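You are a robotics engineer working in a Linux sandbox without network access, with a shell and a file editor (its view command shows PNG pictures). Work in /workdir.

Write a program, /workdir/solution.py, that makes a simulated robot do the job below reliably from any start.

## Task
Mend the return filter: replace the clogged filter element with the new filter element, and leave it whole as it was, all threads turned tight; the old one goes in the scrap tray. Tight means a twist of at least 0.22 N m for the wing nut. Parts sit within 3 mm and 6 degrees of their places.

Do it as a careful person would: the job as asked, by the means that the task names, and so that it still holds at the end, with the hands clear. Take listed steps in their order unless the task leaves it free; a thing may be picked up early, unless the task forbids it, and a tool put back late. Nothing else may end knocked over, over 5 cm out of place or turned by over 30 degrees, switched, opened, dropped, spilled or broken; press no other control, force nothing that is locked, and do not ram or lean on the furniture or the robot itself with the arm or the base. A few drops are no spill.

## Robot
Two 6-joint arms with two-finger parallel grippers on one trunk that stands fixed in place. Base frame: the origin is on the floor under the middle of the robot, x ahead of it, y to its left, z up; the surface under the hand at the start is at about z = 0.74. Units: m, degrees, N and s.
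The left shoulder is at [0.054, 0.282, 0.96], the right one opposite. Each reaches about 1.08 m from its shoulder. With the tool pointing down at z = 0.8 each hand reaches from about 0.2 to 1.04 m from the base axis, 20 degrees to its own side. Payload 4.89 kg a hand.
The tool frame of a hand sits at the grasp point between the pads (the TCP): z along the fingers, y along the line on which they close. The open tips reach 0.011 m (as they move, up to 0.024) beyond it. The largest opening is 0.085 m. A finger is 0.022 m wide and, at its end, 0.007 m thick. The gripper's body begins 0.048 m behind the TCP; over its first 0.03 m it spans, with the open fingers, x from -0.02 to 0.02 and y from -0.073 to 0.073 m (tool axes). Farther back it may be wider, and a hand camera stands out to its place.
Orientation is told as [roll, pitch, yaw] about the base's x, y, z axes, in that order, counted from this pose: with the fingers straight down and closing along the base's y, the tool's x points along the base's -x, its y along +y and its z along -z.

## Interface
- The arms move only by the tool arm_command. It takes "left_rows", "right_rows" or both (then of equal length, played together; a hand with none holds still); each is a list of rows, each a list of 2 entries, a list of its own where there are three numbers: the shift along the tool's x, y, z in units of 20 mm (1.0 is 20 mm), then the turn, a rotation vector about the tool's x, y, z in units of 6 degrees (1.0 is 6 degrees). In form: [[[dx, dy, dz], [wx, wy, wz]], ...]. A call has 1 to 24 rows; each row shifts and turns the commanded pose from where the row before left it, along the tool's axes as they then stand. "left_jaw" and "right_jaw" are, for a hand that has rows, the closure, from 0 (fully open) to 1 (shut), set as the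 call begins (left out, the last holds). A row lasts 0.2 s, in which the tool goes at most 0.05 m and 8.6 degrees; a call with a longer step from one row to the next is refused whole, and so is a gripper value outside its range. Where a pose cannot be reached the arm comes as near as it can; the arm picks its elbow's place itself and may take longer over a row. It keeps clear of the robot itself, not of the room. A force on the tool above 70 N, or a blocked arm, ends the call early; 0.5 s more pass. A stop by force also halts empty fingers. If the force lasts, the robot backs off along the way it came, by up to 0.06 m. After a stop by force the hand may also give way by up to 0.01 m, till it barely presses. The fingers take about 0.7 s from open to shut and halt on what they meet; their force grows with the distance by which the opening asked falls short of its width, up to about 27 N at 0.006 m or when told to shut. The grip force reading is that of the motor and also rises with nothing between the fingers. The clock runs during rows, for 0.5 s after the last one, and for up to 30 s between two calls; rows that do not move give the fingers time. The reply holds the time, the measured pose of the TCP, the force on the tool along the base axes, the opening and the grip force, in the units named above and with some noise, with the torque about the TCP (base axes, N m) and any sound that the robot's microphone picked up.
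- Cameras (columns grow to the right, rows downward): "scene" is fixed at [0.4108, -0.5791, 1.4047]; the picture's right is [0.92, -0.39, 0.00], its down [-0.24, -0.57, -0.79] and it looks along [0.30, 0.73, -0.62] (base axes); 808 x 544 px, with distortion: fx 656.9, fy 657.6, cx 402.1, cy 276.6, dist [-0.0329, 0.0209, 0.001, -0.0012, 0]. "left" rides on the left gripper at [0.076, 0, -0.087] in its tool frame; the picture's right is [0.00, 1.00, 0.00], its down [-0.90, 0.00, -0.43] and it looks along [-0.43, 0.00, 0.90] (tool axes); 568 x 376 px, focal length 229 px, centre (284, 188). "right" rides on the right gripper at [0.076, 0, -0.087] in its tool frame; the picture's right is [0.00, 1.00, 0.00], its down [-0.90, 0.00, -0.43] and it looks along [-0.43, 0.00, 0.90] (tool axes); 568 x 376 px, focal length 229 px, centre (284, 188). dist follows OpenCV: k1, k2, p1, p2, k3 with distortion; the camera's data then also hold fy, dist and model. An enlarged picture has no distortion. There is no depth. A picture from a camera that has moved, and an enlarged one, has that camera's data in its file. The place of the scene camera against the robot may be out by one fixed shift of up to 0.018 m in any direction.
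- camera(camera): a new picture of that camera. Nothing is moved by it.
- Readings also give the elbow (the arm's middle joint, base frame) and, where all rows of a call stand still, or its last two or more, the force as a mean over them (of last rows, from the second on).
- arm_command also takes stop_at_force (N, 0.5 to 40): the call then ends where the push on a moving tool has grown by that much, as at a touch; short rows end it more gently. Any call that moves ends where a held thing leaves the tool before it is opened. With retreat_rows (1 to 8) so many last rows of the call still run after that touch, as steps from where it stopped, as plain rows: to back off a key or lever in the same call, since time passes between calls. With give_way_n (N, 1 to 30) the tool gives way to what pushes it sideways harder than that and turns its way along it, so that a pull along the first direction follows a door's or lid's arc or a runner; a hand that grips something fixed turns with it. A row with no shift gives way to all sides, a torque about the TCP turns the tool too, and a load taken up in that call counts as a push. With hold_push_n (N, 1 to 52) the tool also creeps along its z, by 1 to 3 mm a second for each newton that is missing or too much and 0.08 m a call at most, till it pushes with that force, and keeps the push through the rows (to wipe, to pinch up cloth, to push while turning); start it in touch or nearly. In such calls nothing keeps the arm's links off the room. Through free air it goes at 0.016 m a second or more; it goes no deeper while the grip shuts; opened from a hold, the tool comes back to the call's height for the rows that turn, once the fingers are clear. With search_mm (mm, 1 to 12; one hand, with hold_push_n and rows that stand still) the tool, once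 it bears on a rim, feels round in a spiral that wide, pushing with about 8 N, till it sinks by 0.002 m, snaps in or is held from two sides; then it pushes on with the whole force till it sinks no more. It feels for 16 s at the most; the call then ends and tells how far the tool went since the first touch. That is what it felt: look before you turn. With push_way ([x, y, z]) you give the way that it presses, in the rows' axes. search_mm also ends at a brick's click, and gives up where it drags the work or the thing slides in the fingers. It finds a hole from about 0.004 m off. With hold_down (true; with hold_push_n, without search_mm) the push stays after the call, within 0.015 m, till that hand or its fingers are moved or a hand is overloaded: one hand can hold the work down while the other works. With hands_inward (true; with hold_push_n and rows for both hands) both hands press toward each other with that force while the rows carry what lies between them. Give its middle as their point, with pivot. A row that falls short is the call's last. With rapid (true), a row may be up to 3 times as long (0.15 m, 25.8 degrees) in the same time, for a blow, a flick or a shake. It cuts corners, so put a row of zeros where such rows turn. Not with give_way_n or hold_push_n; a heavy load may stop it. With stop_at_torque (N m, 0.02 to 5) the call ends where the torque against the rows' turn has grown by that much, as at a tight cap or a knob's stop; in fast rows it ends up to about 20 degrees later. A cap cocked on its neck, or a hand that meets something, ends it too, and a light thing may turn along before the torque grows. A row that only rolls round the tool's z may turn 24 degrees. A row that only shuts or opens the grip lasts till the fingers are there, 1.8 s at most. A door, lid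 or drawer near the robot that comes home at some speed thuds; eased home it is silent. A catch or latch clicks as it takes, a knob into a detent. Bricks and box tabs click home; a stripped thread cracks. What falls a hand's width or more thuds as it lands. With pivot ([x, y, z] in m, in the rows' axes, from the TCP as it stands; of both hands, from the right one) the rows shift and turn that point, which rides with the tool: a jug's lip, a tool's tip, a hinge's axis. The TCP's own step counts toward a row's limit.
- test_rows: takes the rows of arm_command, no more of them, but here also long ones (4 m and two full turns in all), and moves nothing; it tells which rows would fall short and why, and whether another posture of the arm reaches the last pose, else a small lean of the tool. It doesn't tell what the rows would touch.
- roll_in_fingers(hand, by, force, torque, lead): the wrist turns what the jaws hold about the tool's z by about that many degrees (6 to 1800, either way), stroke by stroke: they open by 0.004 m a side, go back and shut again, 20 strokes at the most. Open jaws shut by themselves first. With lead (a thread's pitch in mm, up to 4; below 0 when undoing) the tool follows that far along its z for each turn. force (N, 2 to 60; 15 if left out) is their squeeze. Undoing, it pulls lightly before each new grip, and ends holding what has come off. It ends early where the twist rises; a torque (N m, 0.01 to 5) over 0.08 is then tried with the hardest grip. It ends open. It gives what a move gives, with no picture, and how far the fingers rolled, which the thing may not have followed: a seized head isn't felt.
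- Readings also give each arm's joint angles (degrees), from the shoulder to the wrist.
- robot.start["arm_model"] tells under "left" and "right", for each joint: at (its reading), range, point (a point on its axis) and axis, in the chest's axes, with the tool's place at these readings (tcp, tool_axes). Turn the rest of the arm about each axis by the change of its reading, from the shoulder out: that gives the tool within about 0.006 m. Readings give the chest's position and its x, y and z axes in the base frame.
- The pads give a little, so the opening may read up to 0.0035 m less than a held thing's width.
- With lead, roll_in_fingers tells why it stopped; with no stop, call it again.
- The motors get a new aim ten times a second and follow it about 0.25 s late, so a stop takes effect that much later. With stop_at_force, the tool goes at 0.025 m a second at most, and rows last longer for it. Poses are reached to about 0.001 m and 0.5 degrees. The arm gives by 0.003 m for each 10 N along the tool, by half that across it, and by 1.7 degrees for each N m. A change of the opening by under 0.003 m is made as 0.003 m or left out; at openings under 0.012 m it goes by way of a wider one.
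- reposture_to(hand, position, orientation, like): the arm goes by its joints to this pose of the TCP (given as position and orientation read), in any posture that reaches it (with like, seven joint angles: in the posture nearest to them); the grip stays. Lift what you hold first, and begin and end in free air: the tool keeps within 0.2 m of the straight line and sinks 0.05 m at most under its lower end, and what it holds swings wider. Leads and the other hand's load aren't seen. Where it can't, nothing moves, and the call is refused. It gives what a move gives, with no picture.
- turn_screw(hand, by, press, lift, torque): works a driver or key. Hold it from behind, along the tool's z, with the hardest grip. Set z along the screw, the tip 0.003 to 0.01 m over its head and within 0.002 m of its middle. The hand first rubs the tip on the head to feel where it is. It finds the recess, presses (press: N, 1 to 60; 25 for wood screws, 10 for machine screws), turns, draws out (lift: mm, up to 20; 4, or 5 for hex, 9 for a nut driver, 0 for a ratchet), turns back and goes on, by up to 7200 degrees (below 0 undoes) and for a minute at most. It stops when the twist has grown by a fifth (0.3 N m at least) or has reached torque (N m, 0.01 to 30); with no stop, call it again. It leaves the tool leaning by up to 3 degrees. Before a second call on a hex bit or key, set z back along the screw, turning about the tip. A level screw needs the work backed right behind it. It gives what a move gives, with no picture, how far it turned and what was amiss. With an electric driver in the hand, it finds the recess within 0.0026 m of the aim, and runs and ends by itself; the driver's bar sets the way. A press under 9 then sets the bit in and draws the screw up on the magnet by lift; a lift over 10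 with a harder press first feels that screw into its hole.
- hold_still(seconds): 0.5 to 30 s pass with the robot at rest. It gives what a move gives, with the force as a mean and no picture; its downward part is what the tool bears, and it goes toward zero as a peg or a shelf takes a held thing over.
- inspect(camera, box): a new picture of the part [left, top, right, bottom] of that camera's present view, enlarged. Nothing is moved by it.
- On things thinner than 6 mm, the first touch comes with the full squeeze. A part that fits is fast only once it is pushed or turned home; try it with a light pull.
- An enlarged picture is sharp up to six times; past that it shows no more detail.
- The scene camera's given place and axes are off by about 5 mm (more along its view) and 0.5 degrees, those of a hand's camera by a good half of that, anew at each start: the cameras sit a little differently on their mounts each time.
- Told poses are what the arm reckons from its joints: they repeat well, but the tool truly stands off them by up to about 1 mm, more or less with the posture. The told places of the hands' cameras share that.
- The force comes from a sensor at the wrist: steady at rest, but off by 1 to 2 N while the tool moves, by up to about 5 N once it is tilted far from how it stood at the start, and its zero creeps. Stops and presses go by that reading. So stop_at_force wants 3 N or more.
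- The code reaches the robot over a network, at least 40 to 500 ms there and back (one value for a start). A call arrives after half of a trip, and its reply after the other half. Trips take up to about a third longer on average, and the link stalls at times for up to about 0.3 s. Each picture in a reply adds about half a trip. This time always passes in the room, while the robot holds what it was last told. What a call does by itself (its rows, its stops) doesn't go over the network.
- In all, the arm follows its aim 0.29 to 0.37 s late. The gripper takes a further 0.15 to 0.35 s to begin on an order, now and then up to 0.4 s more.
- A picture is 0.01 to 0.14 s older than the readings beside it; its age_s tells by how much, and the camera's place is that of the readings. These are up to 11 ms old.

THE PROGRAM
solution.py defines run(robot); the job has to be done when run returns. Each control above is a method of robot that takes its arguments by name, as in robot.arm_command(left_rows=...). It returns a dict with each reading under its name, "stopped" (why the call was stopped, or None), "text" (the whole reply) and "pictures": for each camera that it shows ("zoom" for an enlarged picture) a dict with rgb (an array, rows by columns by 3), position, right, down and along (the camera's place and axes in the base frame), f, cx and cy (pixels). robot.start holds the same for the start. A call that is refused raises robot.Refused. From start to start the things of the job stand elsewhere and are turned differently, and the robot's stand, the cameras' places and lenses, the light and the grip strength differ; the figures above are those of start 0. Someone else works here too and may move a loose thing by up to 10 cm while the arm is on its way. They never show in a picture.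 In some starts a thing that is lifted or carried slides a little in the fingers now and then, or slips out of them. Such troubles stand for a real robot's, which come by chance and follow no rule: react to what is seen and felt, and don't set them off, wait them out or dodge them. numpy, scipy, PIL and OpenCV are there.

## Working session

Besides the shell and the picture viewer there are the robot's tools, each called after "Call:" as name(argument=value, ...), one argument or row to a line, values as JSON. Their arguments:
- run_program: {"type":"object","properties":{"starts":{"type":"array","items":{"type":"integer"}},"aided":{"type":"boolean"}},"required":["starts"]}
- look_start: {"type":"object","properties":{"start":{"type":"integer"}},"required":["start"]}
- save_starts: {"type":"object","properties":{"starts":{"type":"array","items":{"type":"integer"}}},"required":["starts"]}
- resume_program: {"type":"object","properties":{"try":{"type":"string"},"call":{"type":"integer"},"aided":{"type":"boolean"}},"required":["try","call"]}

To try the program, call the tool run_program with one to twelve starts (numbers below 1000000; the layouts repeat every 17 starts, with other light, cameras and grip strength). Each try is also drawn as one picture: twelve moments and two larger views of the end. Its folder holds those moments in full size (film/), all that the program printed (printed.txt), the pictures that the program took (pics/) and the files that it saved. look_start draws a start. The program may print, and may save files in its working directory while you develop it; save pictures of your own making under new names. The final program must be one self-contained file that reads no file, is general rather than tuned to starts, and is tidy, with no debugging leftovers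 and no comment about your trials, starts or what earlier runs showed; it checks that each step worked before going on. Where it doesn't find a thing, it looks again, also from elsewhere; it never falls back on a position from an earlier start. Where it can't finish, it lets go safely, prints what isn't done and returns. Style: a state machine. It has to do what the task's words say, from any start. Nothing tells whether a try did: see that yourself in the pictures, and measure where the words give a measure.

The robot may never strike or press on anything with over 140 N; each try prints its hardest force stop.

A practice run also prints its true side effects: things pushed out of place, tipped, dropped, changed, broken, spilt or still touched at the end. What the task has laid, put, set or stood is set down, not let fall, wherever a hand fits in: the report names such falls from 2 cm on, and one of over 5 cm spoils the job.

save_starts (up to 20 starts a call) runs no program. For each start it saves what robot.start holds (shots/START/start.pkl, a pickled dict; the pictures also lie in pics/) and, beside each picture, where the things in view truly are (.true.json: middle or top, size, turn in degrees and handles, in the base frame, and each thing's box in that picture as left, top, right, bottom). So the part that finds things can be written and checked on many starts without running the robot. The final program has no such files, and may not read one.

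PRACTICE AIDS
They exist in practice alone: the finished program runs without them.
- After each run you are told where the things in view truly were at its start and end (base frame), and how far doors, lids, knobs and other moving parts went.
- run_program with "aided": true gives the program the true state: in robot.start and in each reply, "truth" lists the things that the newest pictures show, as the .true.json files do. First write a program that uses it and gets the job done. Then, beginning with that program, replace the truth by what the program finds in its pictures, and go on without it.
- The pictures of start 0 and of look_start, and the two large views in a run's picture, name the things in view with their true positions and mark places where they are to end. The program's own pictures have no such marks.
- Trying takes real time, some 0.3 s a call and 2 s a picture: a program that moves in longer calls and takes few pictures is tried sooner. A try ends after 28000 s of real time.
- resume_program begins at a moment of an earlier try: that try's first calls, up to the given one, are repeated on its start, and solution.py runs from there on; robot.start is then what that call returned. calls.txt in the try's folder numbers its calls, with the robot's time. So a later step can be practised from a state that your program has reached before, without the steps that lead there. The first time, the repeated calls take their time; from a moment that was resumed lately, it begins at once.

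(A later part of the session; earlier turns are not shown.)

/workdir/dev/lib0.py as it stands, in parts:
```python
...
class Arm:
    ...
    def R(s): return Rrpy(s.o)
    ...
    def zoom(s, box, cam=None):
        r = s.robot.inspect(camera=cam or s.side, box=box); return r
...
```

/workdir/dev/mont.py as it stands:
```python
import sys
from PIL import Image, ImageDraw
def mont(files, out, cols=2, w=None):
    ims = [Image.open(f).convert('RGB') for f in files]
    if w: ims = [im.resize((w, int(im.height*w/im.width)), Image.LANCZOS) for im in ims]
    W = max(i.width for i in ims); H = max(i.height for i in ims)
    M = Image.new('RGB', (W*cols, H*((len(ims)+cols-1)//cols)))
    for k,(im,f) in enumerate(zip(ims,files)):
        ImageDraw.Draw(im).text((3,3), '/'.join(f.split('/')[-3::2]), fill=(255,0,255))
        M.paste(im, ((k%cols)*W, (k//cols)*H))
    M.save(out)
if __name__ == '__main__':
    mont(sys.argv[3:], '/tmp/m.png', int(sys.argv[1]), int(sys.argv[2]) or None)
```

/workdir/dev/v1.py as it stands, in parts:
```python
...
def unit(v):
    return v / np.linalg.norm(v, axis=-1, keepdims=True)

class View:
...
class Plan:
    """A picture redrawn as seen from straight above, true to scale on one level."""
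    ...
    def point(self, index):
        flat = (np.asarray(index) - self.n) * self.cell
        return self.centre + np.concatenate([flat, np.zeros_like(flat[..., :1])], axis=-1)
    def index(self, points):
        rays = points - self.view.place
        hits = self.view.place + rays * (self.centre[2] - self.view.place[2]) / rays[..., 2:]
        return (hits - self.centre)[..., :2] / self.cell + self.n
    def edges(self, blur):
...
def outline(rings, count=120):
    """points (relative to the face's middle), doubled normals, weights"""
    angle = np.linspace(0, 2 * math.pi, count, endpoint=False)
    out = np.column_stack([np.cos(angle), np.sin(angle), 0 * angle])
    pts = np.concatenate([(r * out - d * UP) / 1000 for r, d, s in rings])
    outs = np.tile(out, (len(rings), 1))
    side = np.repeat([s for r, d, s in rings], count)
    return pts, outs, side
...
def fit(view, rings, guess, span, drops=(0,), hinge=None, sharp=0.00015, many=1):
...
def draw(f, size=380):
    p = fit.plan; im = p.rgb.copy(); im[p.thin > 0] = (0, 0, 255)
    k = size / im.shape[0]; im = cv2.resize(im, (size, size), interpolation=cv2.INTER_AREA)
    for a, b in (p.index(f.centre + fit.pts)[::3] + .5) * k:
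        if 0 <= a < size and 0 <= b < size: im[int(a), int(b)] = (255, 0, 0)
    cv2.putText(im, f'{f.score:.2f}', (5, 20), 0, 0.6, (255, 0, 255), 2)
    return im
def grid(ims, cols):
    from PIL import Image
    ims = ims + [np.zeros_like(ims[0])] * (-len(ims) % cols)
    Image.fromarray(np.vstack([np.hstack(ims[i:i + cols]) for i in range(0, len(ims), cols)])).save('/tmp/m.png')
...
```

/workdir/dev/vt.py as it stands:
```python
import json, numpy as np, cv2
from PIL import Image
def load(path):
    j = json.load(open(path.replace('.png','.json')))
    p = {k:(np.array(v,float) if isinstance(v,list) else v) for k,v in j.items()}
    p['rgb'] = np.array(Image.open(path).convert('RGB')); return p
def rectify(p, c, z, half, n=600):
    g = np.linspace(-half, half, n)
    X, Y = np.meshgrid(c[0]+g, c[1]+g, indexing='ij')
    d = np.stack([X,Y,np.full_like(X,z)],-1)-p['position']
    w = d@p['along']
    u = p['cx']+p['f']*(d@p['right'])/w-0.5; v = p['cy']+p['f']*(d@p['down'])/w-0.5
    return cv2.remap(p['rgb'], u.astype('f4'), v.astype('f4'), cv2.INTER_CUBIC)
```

View /tmp/m.png

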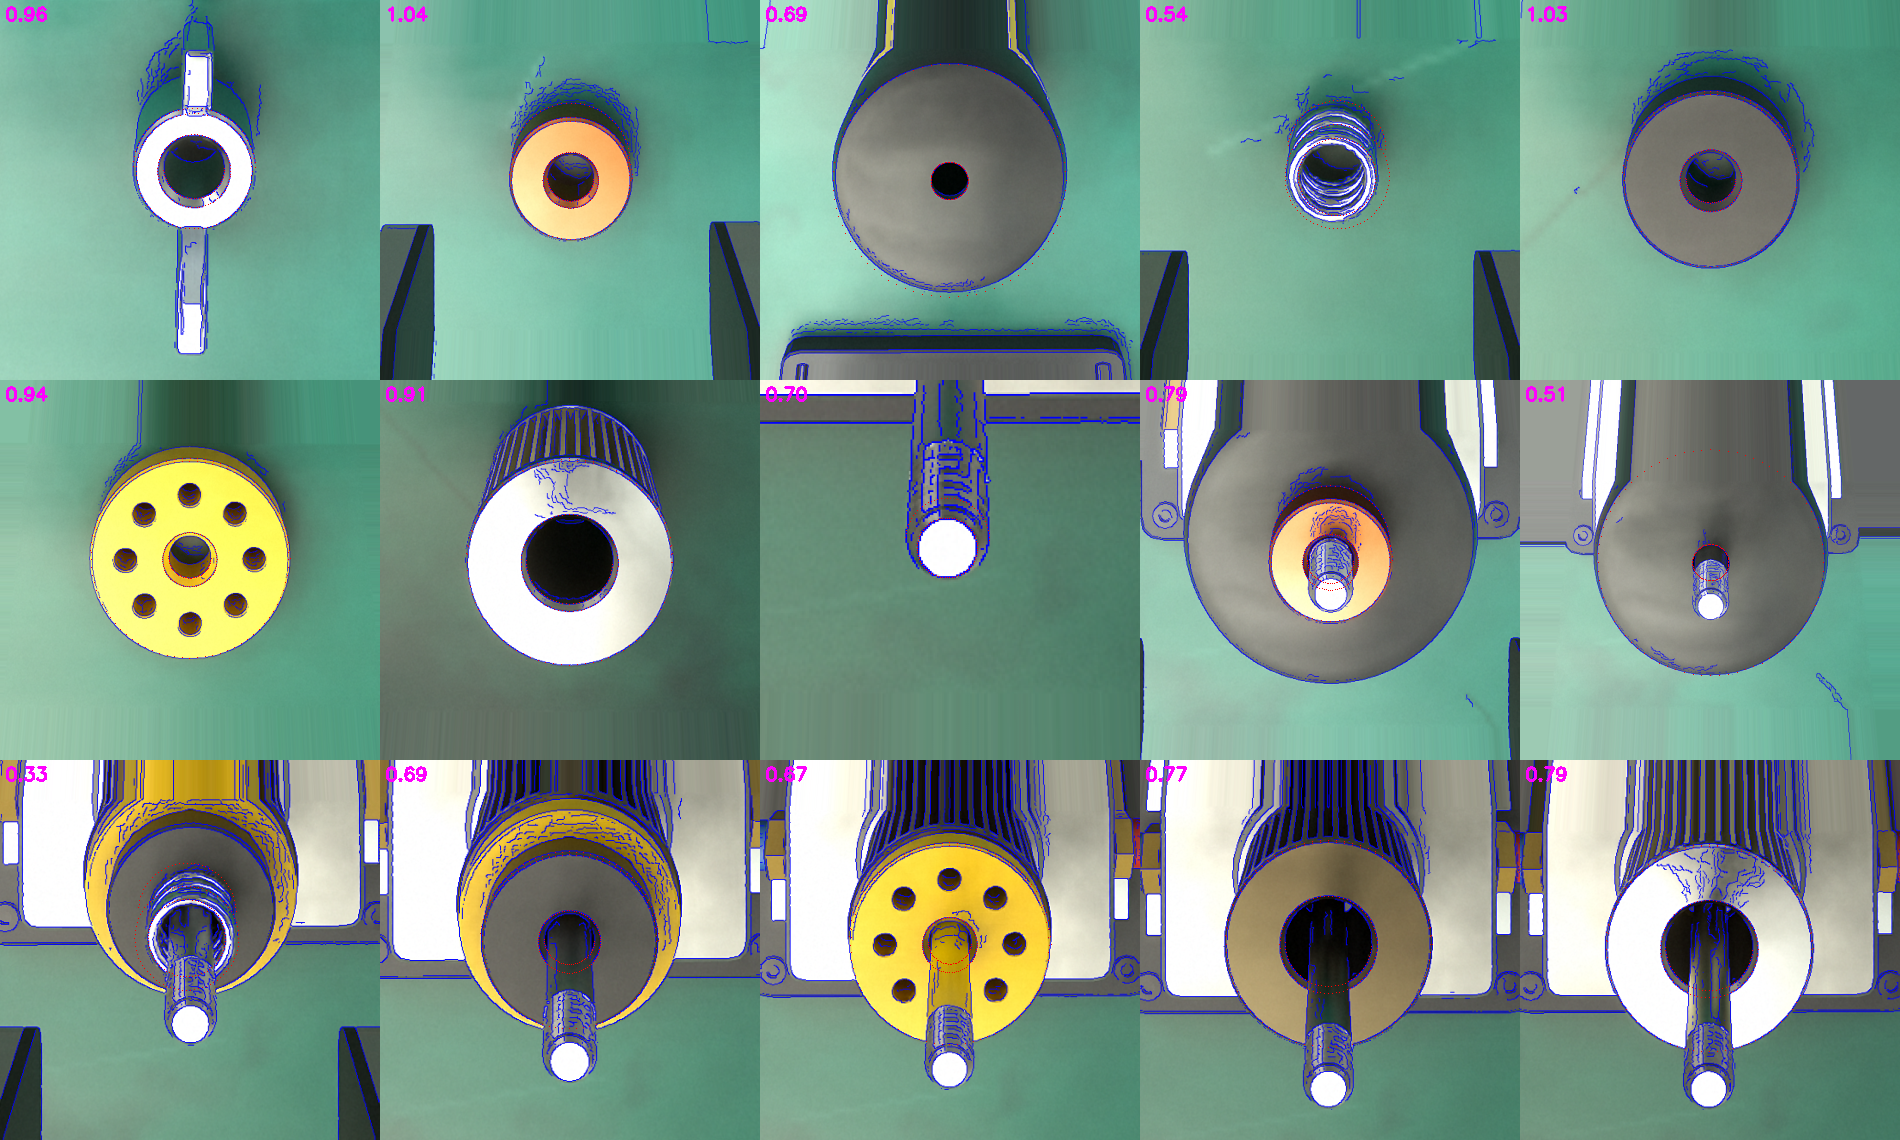

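```bash
cd /workdir; cat > /tmp/a.py <<'E'
import sys,time; sys.path.insert(0,'/workdir/dev')
from vt import *; from v1 import *
np.set_printoptions(precision=2,suppress=True,linewidth=200)
items=[('nut','005_start0/pics/154',(.6,.25,.751)),('collar','005_start0/pics/172',(.53,.25,.747)),('housing','005_start0/pics/189',(.529,.04,.825)),
('spring','006_start0/pics/213',(.6,.33,.752)),('magnet','006_start0/pics/228',(.529,.33,.748)),('bypass','006_start0/pics/242',(.68,.29,.748)),
('element','006_start0/pics/263',(.828,.149,.784)),('element','006_start0/pics/256',(.719,-.171,.788)),('stud','006_start0/pics/260',(.684,.04,.881))]
R['housing']=[(28.0,0,0),(4.55,0,0)]
R['spring']=[(8.7,1.1,0),(6.5,1.1,0)]
for n,f,c in items:
    v=View(load('/workdir/runs/'+f+'_zoom.png'))
    c=np.array(c)-[0,0,0.0058]
    r=fit(v,R[n],c,0.006)
    print(n,(r.centre-c)*1000,round(r.score,2))
    p=fit.plan; F=p.edges(1.0)
    for name,a0 in (('near',180),('side',90),('side',-90),('far',0)):
        a=np.radians(a0+np.linspace(-25,25,40)); out=np.c_[np.cos(a),np.sin(a),0*a]
        rs=np.arange(1,R[n][0][0]+(10 if n=='spring' else 3),0.05); s=[]
        for rr in rs:
            at=p.index(r.centre+out*rr/1000).T
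            s.append(np.mean(ndimage.map_coordinates(F[...,0],at,order=1)*np.cos(2*a)+ndimage.map_coordinates(F[...,1],at,order=1)*np.sin(2*a)))
        s=np.array(s); k=[i for i in range(1,len(s)-1) if s[i]>s[i-1] and s[i]>=s[i+1] and s[i]>0.45]
        print('    ',name,' '.join(f'{rs[i]:.2f}({s[i]:.1f})' for i in k))
E
python3 /tmp/a.py
```

```text
nut [0.71 0.6  0.  ] 0.95
     near 1.35(0.7) 5.00(0.9) 8.05(0.5)
     side 4.15(0.6) 5.05(0.9) 8.05(0.9) 8.50(0.5)
     side 4.15(0.7) 5.00(0.9) 8.10(0.9) 8.50(0.8)
     far 3.80(0.9) 5.05(0.7) 8.05(0.6)
collar [1.44 0.12 0.  ] 1.03
     near 4.75(0.9) 5.10(0.9) 11.00(0.9) 11.75(0.9)
     side 4.30(0.7) 5.15(0.9) 11.05(0.9) 11.45(0.8)
     side 4.25(0.7) 5.15(0.9) 11.05(0.9) 11.45(0.8)
     far 3.90(0.9) 5.20(0.9) 11.05(0.9)
housing [ 0.87 -0.14  0.  ] 0.63
     near 4.45(0.9) 28.55(0.9)
     side 4.45(0.9) 27.80(0.7)
     side 4.50(0.9) 27.85(0.7)
     far 3.60(0.9) 4.50(0.9) 26.55(0.5) 27.10(0.9)
spring [ 0.52 -0.25  0.  ] 0.64
     near 1.70(0.5) 5.60(0.7) 6.40(0.8) 6.95(0.6) 7.30(0.5) 8.25(0.8) 9.05(0.5) 9.55(0.7) 10.45(0.7) 10.90(0.6) 11.40(0.5) 12.45(0.5)
     side 5.80(0.5) 6.65(0.7) 7.60(0.7) 8.10(0.6) 8.60(0.6)
     side 5.45(0.7) 6.00(0.6) 6.95(0.8) 7.45(0.7)
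     far 1.20(0.7) 1.70(0.6) 2.25(0.7) 2.75(0.6) 3.50(0.7) 3.90(0.5) 5.25(0.8) 5.80(0.8) 6.40(0.6) 7.05(0.7) 7.85(0.5)
magnet [1.32 0.13 0.  ] 1.01
     near 5.10(0.8) 5.55(0.8) 15.60(0.9) 16.30(0.9)
     side 4.45(0.7) 5.60(0.9) 15.55(0.9) 15.95(0.8)
     side 4.45(0.7) 5.60(0.9) 15.55(0.9) 15.95(0.8)
     far 4.05(0.9) 5.60(0.9) 15.50(0.8) 15.80(0.9)
bypass [ 0.94 -0.05  0.  ] 0.91
     near 1.20(0.6) 5.05(0.9) 5.75(0.9) 20.60(0.9) 21.30(0.9)
     side 4.35(0.5) 5.65(0.9) 20.55(0.6) 21.00(0.7)
     side 4.30(0.6) 4.40(0.6) 5.65(0.9) 20.50(0.8) 21.00(0.8)
     far 3.75(0.9) 5.60(0.9) 20.75(0.9)
element [ 1.37 -0.1   0.  ] 0.9
     near 10.45(0.9) 21.85(0.8) 22.55(0.9) 23.15(0.6)
     side 9.35(0.7) 10.45(0.9) 21.85(0.8)
     side 9.35(0.7) 10.45(0.9) 21.90(0.9)
     far 7.85(0.7) 8.90(0.9) 10.45(0.9) 21.95(0.9)
element [1.16 0.33 0.  ] 0.96
     near 9.90(0.9) 10.45(0.9) 21.90(0.9) 22.55(0.9) 23.25(0.5)
     side 9.30(0.6) 10.45(0.9) 21.85(0.9) 22.20(0.8)
     side 9.35(0.6) 10.45(0.9) 21.85(0.9) 22.25(0.8)
     far 8.85(0.9) 10.50(0.9) 21.85(0.9)
stud [ 1.48 -0.27  0.  ] 0.73
     near 2.80(0.9) 3.65(0.6) 4.05(0.7)
     side 2.70(0.9) 3.55(0.5)
     side 2.70(0.9) 3.55(0.5)
     far 2.75(0.9)
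```

```bash
cd /workdir; cat >> dev/v1.py <<'E'
R.update(
 nut=[(8.05,0,0),(8.5,.5,1),(5.03,0,0),(4.2,.8,-1)],
 collar=[(11.05,0,0),(11.5,.45,1),(5.15,0,0),(4.35,.8,-1),(11.5,6.5,1)],
 housing=[(28.1,1.15,0),(4.47,0,0)],
 spring=[(8.8,1.1,0),(6.7,1.1,0)],
 magnet=[(15.55,0,0),(16,.5,1),(5.6,0,0),(4.5,1.1,-1)],
 bypass=[(20.55,0,0),(21.05,.5,1),(5.65,0,0),(4.4,1.2,-1)],
 element=[(21.88,0,0),(22.3,.45,1),(10.45,0,0),(9.4,1,-1)],
 stud=[(2.72,0,0),(3.6,.9,1)],
 top=[(2.72,0,0),(5.03,0,0),(8.05,0,0),(11.05,11,1),(28.1,19.15,0)])
def calibrate(pics, pts):
    rows, rhs = [], []
    def resid(q):
        out = []
        for pic, pt in zip(pics, pts):
            told, true = View(pic), View(pic, q[:6])
            seen = true.place + true.axes @ (told.axes.T @ (pt - told.place))
            miss = seen - [q[6], q[7], 0.881]
            ray = unit(seen - true.place)
            out += [(miss - ray * (miss @ ray)) / 0.00015, [miss @ ray / 0.0005]]
        return np.concatenate(out + [q[:3] / 0.004, q[3:6] / math.radians(0.25)])
    r = optimize.least_squares(resid, np.r_[np.zeros(6), pts[0][:2]], x_scale=1e-3)
    return r.x, r.fun
E
cat > /tmp/a.py <<'E'
import sys,time,glob,re,pickle; sys.path.insert(0,'/workdir/dev')
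from vt import *; from v1 import *
np.set_printoptions(precision=2,suppress=True,linewidth=200)
ims=[]; M={}
for s in (1,3,5,6,8,9,10,11,13,14,15,16):
    d=f'/workdir/runs/010_start{s}/'
    txt=open(d+'printed.txt').read()
    c=eval(re.search(r'T wing nut (\[.*?\])',txt).group(1))[:2]+[.881]
    z=sorted(glob.glob(d+'pics/*zoom.png'))
    pics=[load(f) for f in z[:4]]; F=[]
    for p in pics:
        r=fit(View(p),R['top'],c,0.008,drops=np.arange(-10,10.1,2)/1000); F.append(r)
    ims.append(draw(r))
    q,res=calibrate(pics,[f.centre for f in F]); M[s]=q[:6]
    print(s,'sc',np.array([f.score for f in F]),'dz',np.array([f.centre[2]-.881 for f in F])*1000,'mount',q[:3]*1000,np.degrees(q[3:6]),'c',(q[6:]-c[:2])*1000,'rms',np.sqrt(np.mean(res[:16]**2)).round(2))
    o=[]
    for p in pics:
        r=fit(View(p,q[:6]),R['nut'],c,0.004); r2=fit(View(p,q[:6]),R['stud'],c,0.003); o+=[(r.centre[:2]-q[6:])*1000,(r2.centre[:2]-q[6:])*1000]
    print('     ',*o)
pickle.dump(M,open('/tmp/mounts.pkl','wb'))
grid(ims,4)
E
python3 /tmp/a.py
```

```text
1 sc [0.67 0.76 0.71 0.65] dz [-1.76 -2.1  -2.19 -2.16] mount [-2.56  0.29 -1.96] [-0.1   0.16 -0.05] c [0.36 1.74] rms 0.25
      [-0.05 -0.  ] [0.09 0.01] [0.02 0.03] [0.15 0.08] [ 0.01 -0.05] [-0.12  0.25] [0.01 0.03] [-0.   -0.21]
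3 sc [0.79 0.84 0.65 0.72] dz [0.72 1.33 0.84 0.81] mount [-1.13 -2.26  0.68] [-0.42  0.07 -0.12] c [ 0.51 -0.86] rms 0.4
      [-0.14  0.03] [-0.05 -0.04] [ 0.09 -0.07] [ 0.19 -0.11] [-0.04  0.02] [-0.11  0.32] [0.08 0.06] [ 0.06 -0.12]
5 sc [0.78 0.75 0.68 0.83] dz [10.03  9.42  9.66  9.54] mount [ 0.17  0.45 10.72] [ 0.1  -0.06 -0.03] c [-0.17 -0.51] rms 0.43
      [ 0.02 -0.03] [0.14 0.05] [-0.09  0.12] [0.04 0.12] [ 0.1  -0.16] [0.01 0.07] [-0.06 -0.1 ] [-0.05 -0.23]
6 sc [0.79 0.79 0.7  0.73] dz [-1.65 -1.89 -1.97 -2.23] mount [-1.72  1.69 -1.76] [0.25 0.11 0.06] c [ 0.89 -0.26] rms 0.38
      [0.09 0.02] [ 0.17 -0.03] [-0.06  0.14] [0.09 0.17] [ 0.04 -0.14] [-0.06  0.15] [-0.05 -0.04] [-0.03 -0.2 ]
8 sc [0.74 0.74 0.64 0.74] dz [-7.78 -7.9  -7.49 -7.39] mount [ 0.72  1.43 -7.27] [-0.29  0.18 -0.09] c [-0.34  0.59] rms 0.29
      [-0.05 -0.02] [ 0.05 -0.08] [ 0.   -0.01] [0.16 0.01] [-0.02 -0.06] [-0.04  0.24] [0.07 0.01] [ 0.04 -0.21]
9 sc [0.72 0.72 0.7  0.67] dz [1.46 0.8  0.63 0.48] mount [-0.6   1.41  1.29] [ 0.19 -0.06 -0.05] c [-0.1 -0.2] rms 0.42
      [ 0.04 -0.  ] [ 0.17 -0.  ] [-0.07 -0.11] [ 0.01 -0.1 ] [-0.02  0.03] [-0.11  0.36] [0.05 0.11] [ 0.06 -0.21]
10 sc [0.7  0.74 0.71 0.59] dz [5.76 5.31 5.66 5.78] mount [-0.56 -3.53  4.78] [-0.16 -0.18  0.08] c [-0.21  1.11] rms 0.29
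      [-0.09 -0.02] [0.12 0.13] [ 0.01 -0.05] [ 0.14 -0.07] [ 0.03 -0.05] [-0.1   0.18] [0.1  0.05] [-0.22 -0.01]
11 sc [0.88 0.86 0.68 0.78] dz [2.86 2.69 2.73 2.74] mount [1.64 0.49 2.95] [0.19 0.13 0.02] c [-0.31 -1.07] rms 0.13
      [0.07 0.01] [ 0.16 -0.04] [-0.02 -0.  ] [ 0.06 -0.02] [-0.03 -0.06] [-0.11  0.2 ] [-0.01  0.08] [-0.08 -0.14]
13 sc [0.69 0.75 0.62 0.81] dz [ 0.31 -0.08  0.03 -0.06] mount [-2.2   3.32  1.45] [0.11 0.01 0.03] c [-0.36  0.53] rms 0.18
      [0.03 0.01] [ 0.14 -0.1 ] [-0.07 -0.04] [ 0.05 -0.02] [ 0.01 -0.05] [-0.01  0.28] [0.02 0.02] [-0.03 -0.08]
14 sc [0.8  0.79 0.66 0.55] dz [2.84 3.06 2.86 2.99] mount [-1.88 -1.66  2.78] [-0.2  -0.21 -0.02] c [0.59 0.14] rms 0.22
      [-0.06  0.04] [ 0.03 -0.  ] [ 0.03 -0.08] [ 0.14 -0.08] [ 0.04 -0.07] [0.01 0.28] [0.04 0.02] [0.54 0.84]
15 sc [0.73 0.78 0.65 0.76] dz [1.7  1.2  1.24 0.92] mount [0.91 1.14 1.7 ] [0.14 0.03 0.03] c [ 0.25 -1.79] rms 0.52
      [-0.   -0.01] [ 0.14 -0.04] [-0.19  0.1 ] [-0.12  0.11] [ 0.15 -0.04] [0.11 0.24] [ 0.01 -0.13] [-0.03 -0.34]
16 sc [0.66 0.7  0.65 0.73] dz [-4.   -4.24 -4.9  -4.66] mount [ 3.4   1.33 -4.  ] [-0.17  0.09  0.03] c [ 0.25 -0.01] rms 0.5
      [-0.08 -0.06] [ 0.11 -0.01] [0.02 0.04] [0.14 0.06] [ 0.02 -0.06] [-0.04  0.24] [ 0.01 -0.01] [ 0.01 -0.15]
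```

View /tmp/m.png

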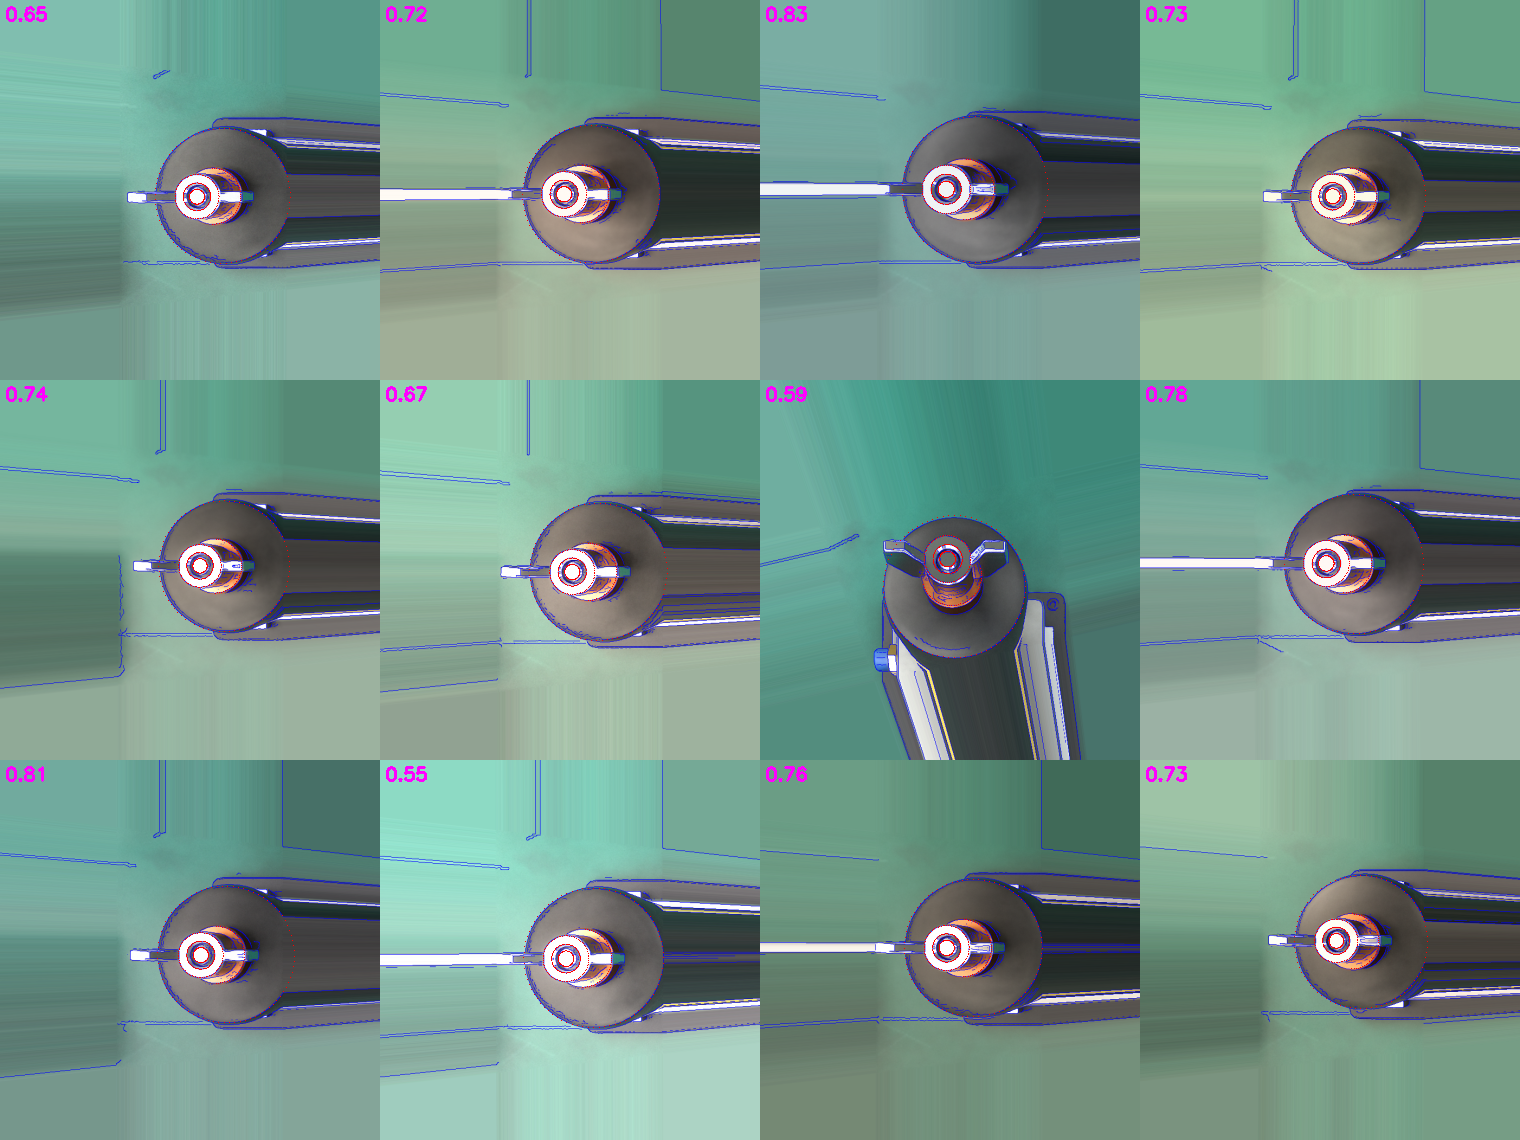

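```bash
cd /workdir; cat > /tmp/a.py <<'E'
import sys,time,glob,re,pickle; sys.path.insert(0,'/workdir/dev')
from vt import *; from v1 import *
np.set_printoptions(precision=2,suppress=True,linewidth=200)
def peaks(view, rings, guess, span, count=4):
    guess=np.array(guess,float)
    plan=Plan(view,guess,span,cell=0.001)
    field=plan.edges(1.2)
    pts,outs,side=outline(rings,240)
    twice = 2 * np.arctan2(outs[:, 1], outs[:, 0])
    way = np.column_stack([np.cos(twice), np.sin(twice)]) / len(pts)
    rel=np.rint(pts[:,:2]/plan.cell).astype(int); m=np.abs(rel).max()
    kernel = np.zeros((2 * m + 1, 2 * m + 1, 2), np.float32)
    np.add.at(kernel, tuple((rel + m).T), way)
    score = sum(cv2.filter2D(field[..., k], -1, kernel[..., k], borderType=cv2.BORDER_CONSTANT) for k in (0, 1))
    out=[]
    for _ in range(count):
        pk=np.unravel_index(np.argmax(score),score.shape); out.append((score[pk],plan.point(pk)))
        cv2.circle(score,pk[::-1],20,-1,-1)
    return out,plan
for s in (1,3,5,6,8,9,10,11,13,14,15,16):
    d=f'/workdir/runs/010_start{s}/'
    txt=open(d+'printed.txt').read()
    c=eval(re.search(r'T wing nut (\[.*?\])',txt).group(1))[:2]
    e=eval(re.search(r'T new filter element (\[.*?\])',txt).group(1))[:2]
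    for name,rings,z,t in (('hous',[(28.1,0,0)],.862,c),('elem',[(22,0,0),(10,0,0)],.784,e)):
        line=f'{s:2d} {name}'
        for f in ('000_left','000_right','002_left','005_right'):
            pk,plan=peaks(View(load(d+'pics/'+f+'.png')),rings,[.75,.05,z],0.45)
            line+=' | '+' '.join(('*' if np.linalg.norm(p[:2]-t)<0.02 else ' ')+f'{sc:.2f}' for sc,p in pk[:3])
        print(line)
E
time python3 /tmp/a.py; python3 dev/mont.py 4 470 runs/010_start{3,5,6,11,15,16}/pics/00{2_left,5_right}.png
```

```text
 1 hous | *0.83  0.54  0.44 |  0.48  0.47 *0.42 | *0.92  0.46  0.31 | *0.87  0.58  0.53
 1 elem | *0.78  0.36  0.33 | *0.79  0.33  0.32 | *0.94  0.49  0.33 | *0.77  0.33  0.30Traceback (most recent call last):
  File "/tmp/a.py", line 28, in <module>
    pk,plan=peaks(View(load(d+'pics/'+f+'.png')),rings,[.75,.05,z],0.45)
                       ~~~~^^^^^^^^^^^^^^^^^^^^
  File "/workdir/dev/vt.py", line 4, in load
    j = json.load(open(path.replace('.png','.json')))
                  ~~~~^^^^^^^^^^^^^^^^^^^^^^^^^^^^^^
FileNotFoundError: [Errno 2] No such file or directory: '/workdir/runs/010_start3/pics/005_right.json'

real	0m2.765s
user	0m2.797s
sys	0m0.253s
Traceback (most recent call last):
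  File "/workdir/dev/mont.py", line 13, in <module>
    mont(sys.argv[3:], '/tmp/m.png', int(sys.argv[1]), int(sys.argv[2]) or None)
    ~~~~^^^^^^^^^^^^^^^^^^^^^^^^^^^^^^^^^^^^^^^^^^^^^^^^^^^^^^^^^^^^^^^^^^^^^^^^
  File "/workdir/dev/mont.py", line 4, in mont
    ims = [Image.open(f).convert('RGB') for f in files]
           ~~~~~~~~~~^^^
FileNotFoundError: [Errno 2] No such file or directory: 'runs/010_start3/pics/005_right.png'
```

View /tmp/m.png

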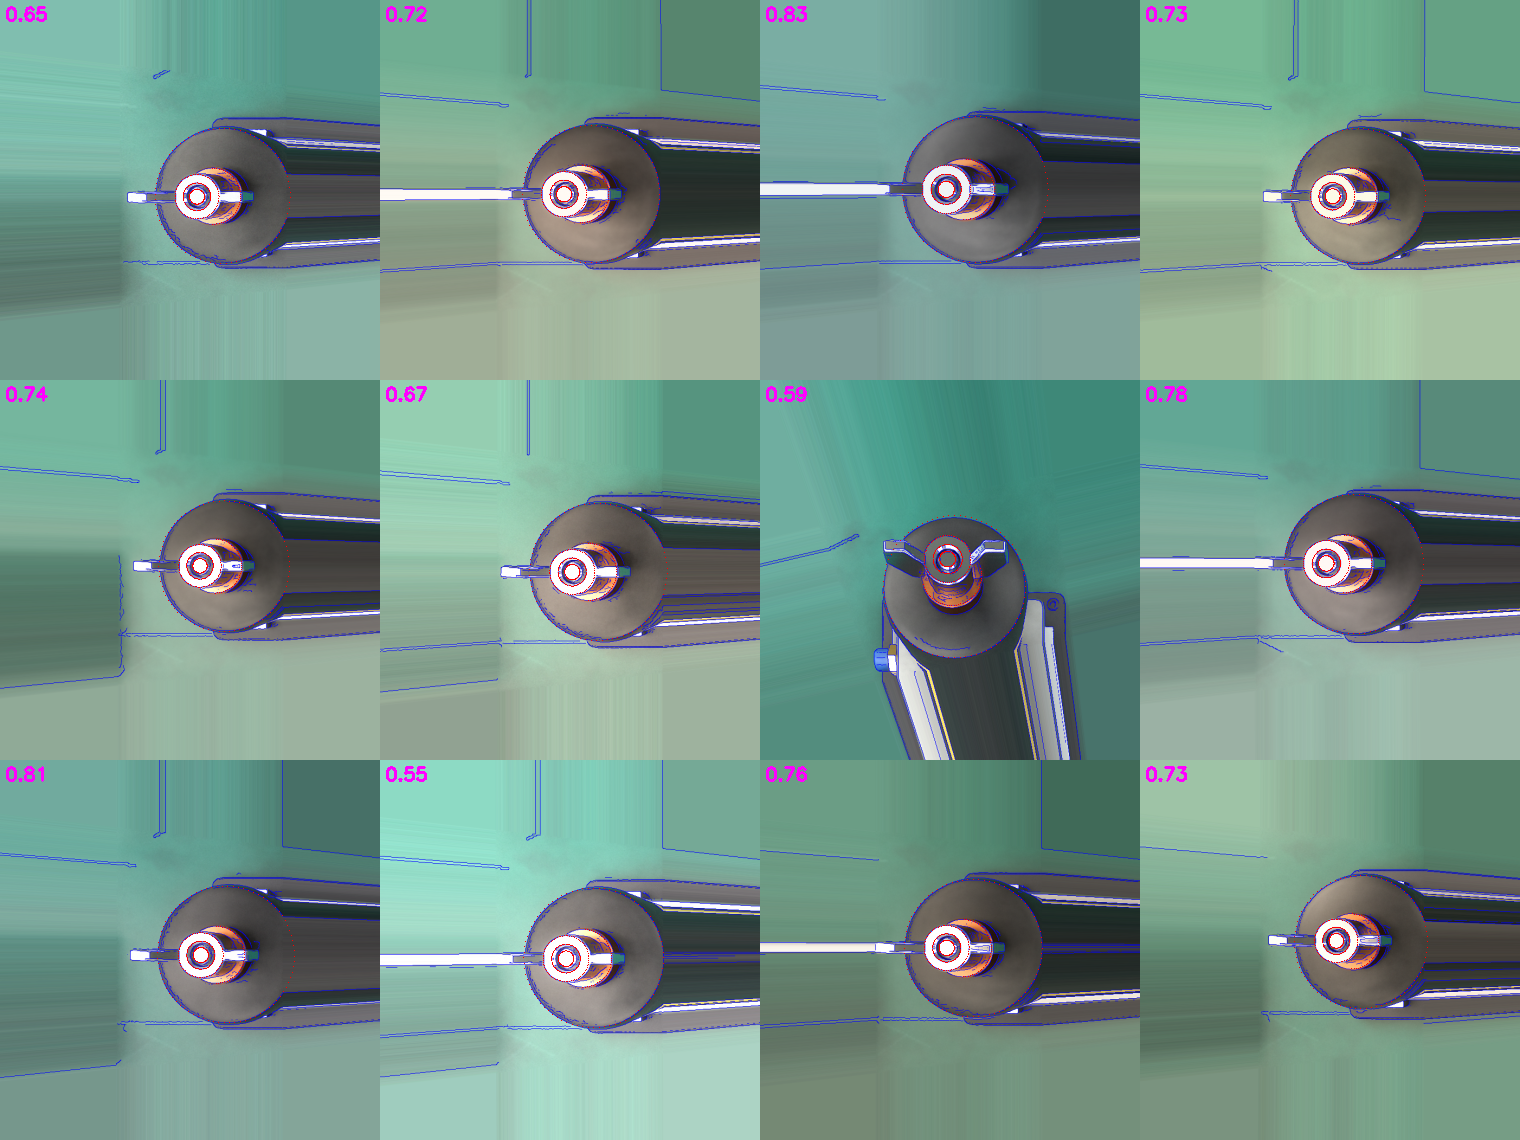

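```bash
cd /workdir; sed -i "s#for f in ('000_left','000_right','002_left','005_right'):#for f in sorted(glob.glob(d+'pics/*_left.png')+glob.glob(d+'pics/*_right.png')):#; s#load(d+'pics/'+f+'.png')#load(f)#" /tmp/a.py; time python3 /tmp/a.py; python3 dev/mont.py 4 470 $(for s in 3 5 6 11 15 16; do ls runs/010_start$s/pics/00[2-6]_{left,right}.png 2>/dev/null; done)
```

```text
 1 hous | *0.83  0.54  0.44 |  0.48  0.47 *0.42 | *0.92  0.46  0.31 | *0.87  0.58  0.53
 1 elem | *0.78  0.36  0.33 | *0.79  0.33  0.32 | *0.94  0.49  0.33 | *0.77  0.33  0.30
 3 hous |  0.42  0.34  0.32 |  0.43  0.42  0.38 | *0.96  0.46  0.44 | *0.86  0.57  0.56
 3 elem | *0.65  0.32  0.31 | *0.78  0.41  0.38 | *0.91  0.47  0.40 | *0.50  0.49  0.36
 5 hous |  0.41  0.39  0.35 | *0.60  0.55 *0.54 | *0.97  0.47  0.39 | *0.80  0.57  0.53
 5 elem | *0.84  0.36  0.34 | *0.69  0.35  0.34 | *0.95  0.36  0.30 | *0.79  0.37  0.31
 6 hous | *0.91  0.50  0.42 | *0.80  0.54  0.43 | *0.86  0.54  0.43 | *0.94  0.51  0.41
 6 elem | *0.82  0.30  0.30 | *0.65  0.35  0.33 | *0.82  0.49  0.42 |  0.33  0.33  0.33
 8 hous | *0.59  0.42  0.38 |  0.44  0.40  0.35 | *0.76  0.40  0.39 | *0.87 *0.54  0.45
 8 elem | *0.56  0.29  0.29 | *0.70  0.31  0.31 | *0.64  0.36  0.33 | *0.86  0.35  0.35
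 9 hous |  0.41  0.40  0.36 | *0.80  0.56  0.46 | *0.82  0.45  0.45 | *0.86  0.51  0.48
 9 elem | *0.59  0.39  0.32 |  0.37  0.33  0.31 | *0.81  0.38  0.38 | *0.63  0.37  0.36
10 hous | *0.55  0.43  0.40 | *0.87  0.48  0.46 | *0.92  0.51  0.45 | *0.91  0.51  0.42
10 elem | *0.66  0.33  0.30 | *0.73  0.36  0.35 | *0.80  0.39  0.32 | *0.75  0.38  0.36
11 hous | *0.61  0.53  0.44 |  0.42  0.37  0.37 | *0.94  0.46  0.41 | *0.81  0.57  0.45
11 elem | *0.70  0.36  0.35 |  0.36  0.34 *0.34 | *0.85  0.53  0.41 | *0.84  0.35  0.33
13 hous |  0.40  0.37  0.37 | *0.66  0.54  0.38 | *0.85  0.54  0.52 | *0.81  0.55  0.43
13 elem | *0.55  0.28  0.28 | *0.66  0.34  0.30 | *0.84  0.53  0.37 | *0.82  0.33  0.31
14 hous | *0.80  0.55  0.36 |  0.45  0.32  0.32 | *0.92  0.46  0.43 | *0.85  0.53  0.35
14 elem | *0.67  0.31  0.30 | *0.62  0.29  0.28 | *0.72  0.40  0.30 | *0.68  0.30  0.28
15 hous | *0.74  0.53  0.44 |  0.42  0.42  0.39 | *0.69 *0.46  0.40 | *0.75  0.56  0.48
15 elem | *0.73  0.36  0.35 | *0.64  0.39  0.34 | *0.78  0.40  0.37 | *0.76  0.39  0.34
16 hous |  0.40 *0.39  0.38 |  0.50  0.42  0.38 | *0.91  0.52  0.45 | *0.84  0.50  0.48
16 elem | *0.74  0.32  0.31 | *0.70  0.34  0.26 | *0.93  0.34  0.30 | *0.84  0.37  0.37
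real	0m16.629s
user	0m17.505s
sys	0m0.387s
```

View /tmp/m.png

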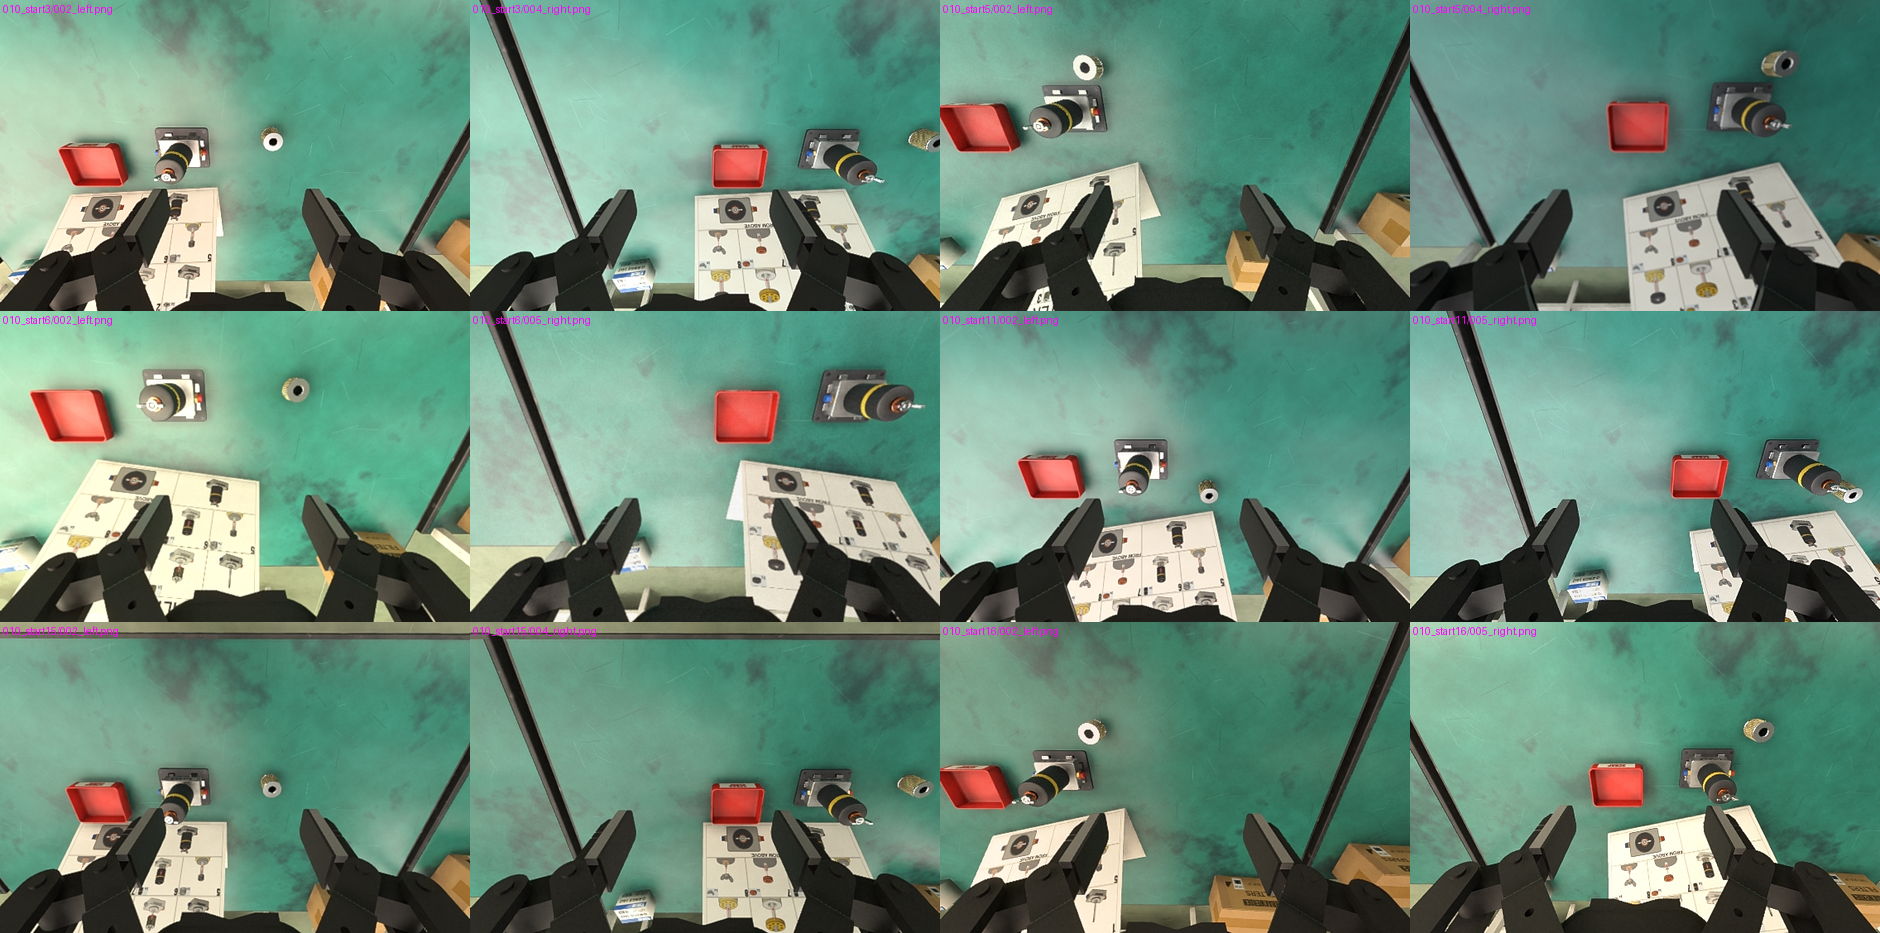

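```bash
cd /workdir; cat > /tmp/a.py <<'E'
import sys,time,glob,re,pickle; sys.path.insert(0,'/workdir/dev')
from vt import *; from v1 import *
np.set_printoptions(precision=3,suppress=True,linewidth=200)
def room(plan):
    rgb = cv2.GaussianBlur(plan.rgb.astype(np.float32), (0,0), 0.003/plan.cell) + 20
    log = np.log(rgb)
    slope = np.hypot(*np.gradient(log, plan.cell, axis=(0,1))).max(-1)
    r,g,b = np.moveaxis(cv2.GaussianBlur(log,(0,0),0.02/plan.cell),-1,0)
    bare = plan.seen & (slope < 30) & (g + b - 2*r > -0.05)
    return ndimage.distance_transform_edt(np.pad(bare,1))[1:-1,1:-1]*plan.cell
def tray(view, c, half):
    plan=Plan(view,[*c,.775],half,cell=0.002)
    r,g,b=np.moveaxis(plan.rgb.astype(float),-1,0)
    red=((r>1.5*g+10)&(r>1.5*b+10)&(g<b+0.25*(r-b))&plan.seen)
    lab,n=ndimage.label(ndimage.binary_opening(red))
    if not n: return None
    idx=np.argwhere(lab==np.argmax(np.bincount(lab.ravel())[1:])+1)
    mid,size,ang=cv2.minAreaRect(idx.astype(np.float32))
    return plan.point(mid)[:2], np.sort(size)*plan.cell, len(idx)*plan.cell**2
ims=[]
for s in (1,3,5,6,8,9,10,11,13,14,15,16):
    d=f'/workdir/runs/010_start{s}/'
    txt=open(d+'printed.txt').read()
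    c=np.array(eval(re.search(r'T wing nut (\[.*?\])',txt).group(1))[:2])
    best=0; line=f'{s} '
    for f in sorted(glob.glob(d+'pics/*_left.png')+glob.glob(d+'pics/*_right.png')):
        v=View(load(f)); p=Plan(v,[.7,0,.74],0.55,cell=0.002); rm=room(p)
        if np.isscalar(best): best=rm; im=p.rgb*p.seen[...,None]
        else:
            m=(p.seen&((im.sum(-1)==0)|(rm>=best))); im[m]=p.rgb[m]; best=np.maximum(best,rm)
        t=tray(v,[.7,0],0.55)
        line+=' | '+(f'{((t[0]-c-[.04,-.225])*1000).round()} {(t[1]*1000).round()}' if t else 'none')
    print(line)
    im=im.copy(); im[best==0]//=2; im[(best>0.06),0]=200
    ims.append(cv2.resize(im[::-1,::-1],(450,450)))
grid(ims,4)
E
time python3 /tmp/a.py
```

```text
1  | [ 1. 55.] [ 97. 166.] | [-15.  -2.] [128. 130.] | [-6. 16.] [118. 146.] | [-8. -2.] [118. 130.]
3  | [-13.  17.] [137. 158.] | [-4.  0.] [130. 134.] | [-6. 10.] [118. 146.] | [-1.  0.] [120. 130.]
5  | [-11.  16.] [124. 150.] | [-4.  0.] [122. 134.] | [-2. 17.] [110. 152.] | [-4. -1.] [114. 132.]
6  | [-4. 25.] [114. 148.] | [-5.  5.] [120. 128.] | [-0. 12.] [106. 146.] | [1. 2.] [108. 130.]
8  | [-17.  25.] [120. 156.] | [-9.  0.] [130. 136.] | [-10.  17.] [114. 148.] | [-2. -0.] [118. 130.]
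9  | [-7. 16.] [124. 150.] | [-6.  1.] [122. 132.] | [-1. 17.] [112. 152.] | [-4.  1.] [114. 128.]
10  | [-10.  13.] [126. 156.] | [-4.  4.] [122. 130.] | [-4. 22.] [114. 146.] | [-0.  4.] [114. 130.]
11  | [-27. -52.] [ 53. 109.] | [-10.  -1.] [128. 134.] | [-5.  2.] [120. 146.] | [-3. -3.] [120. 132.]
13  | [-15.  17.] [124. 152.] | [-14.  -6.] [126. 134.] | [-8. 12.] [114. 142.] | [-6. -9.] [114. 132.]
14  | [-5. 21.] [120. 159.] | [-19.  -2.] [126. 128.] | [-5. 14.] [116. 146.] | [-9. -3.] [116. 128.]
15  | [-4. 49.] [103. 172.] | [-9. -1.] [132. 140.] | [-9.  7.] [124. 148.] | [-5. -2.] [124. 134.]
16  | [-10.  11.] [138. 156.] | [-20.  -6.] [130. 130.] | [-5. 15.] [120. 160.] | [-10.  -3.] [118. 128.]
real	0m7.056s
user	0m6.926s
sys	0m0.356s
```

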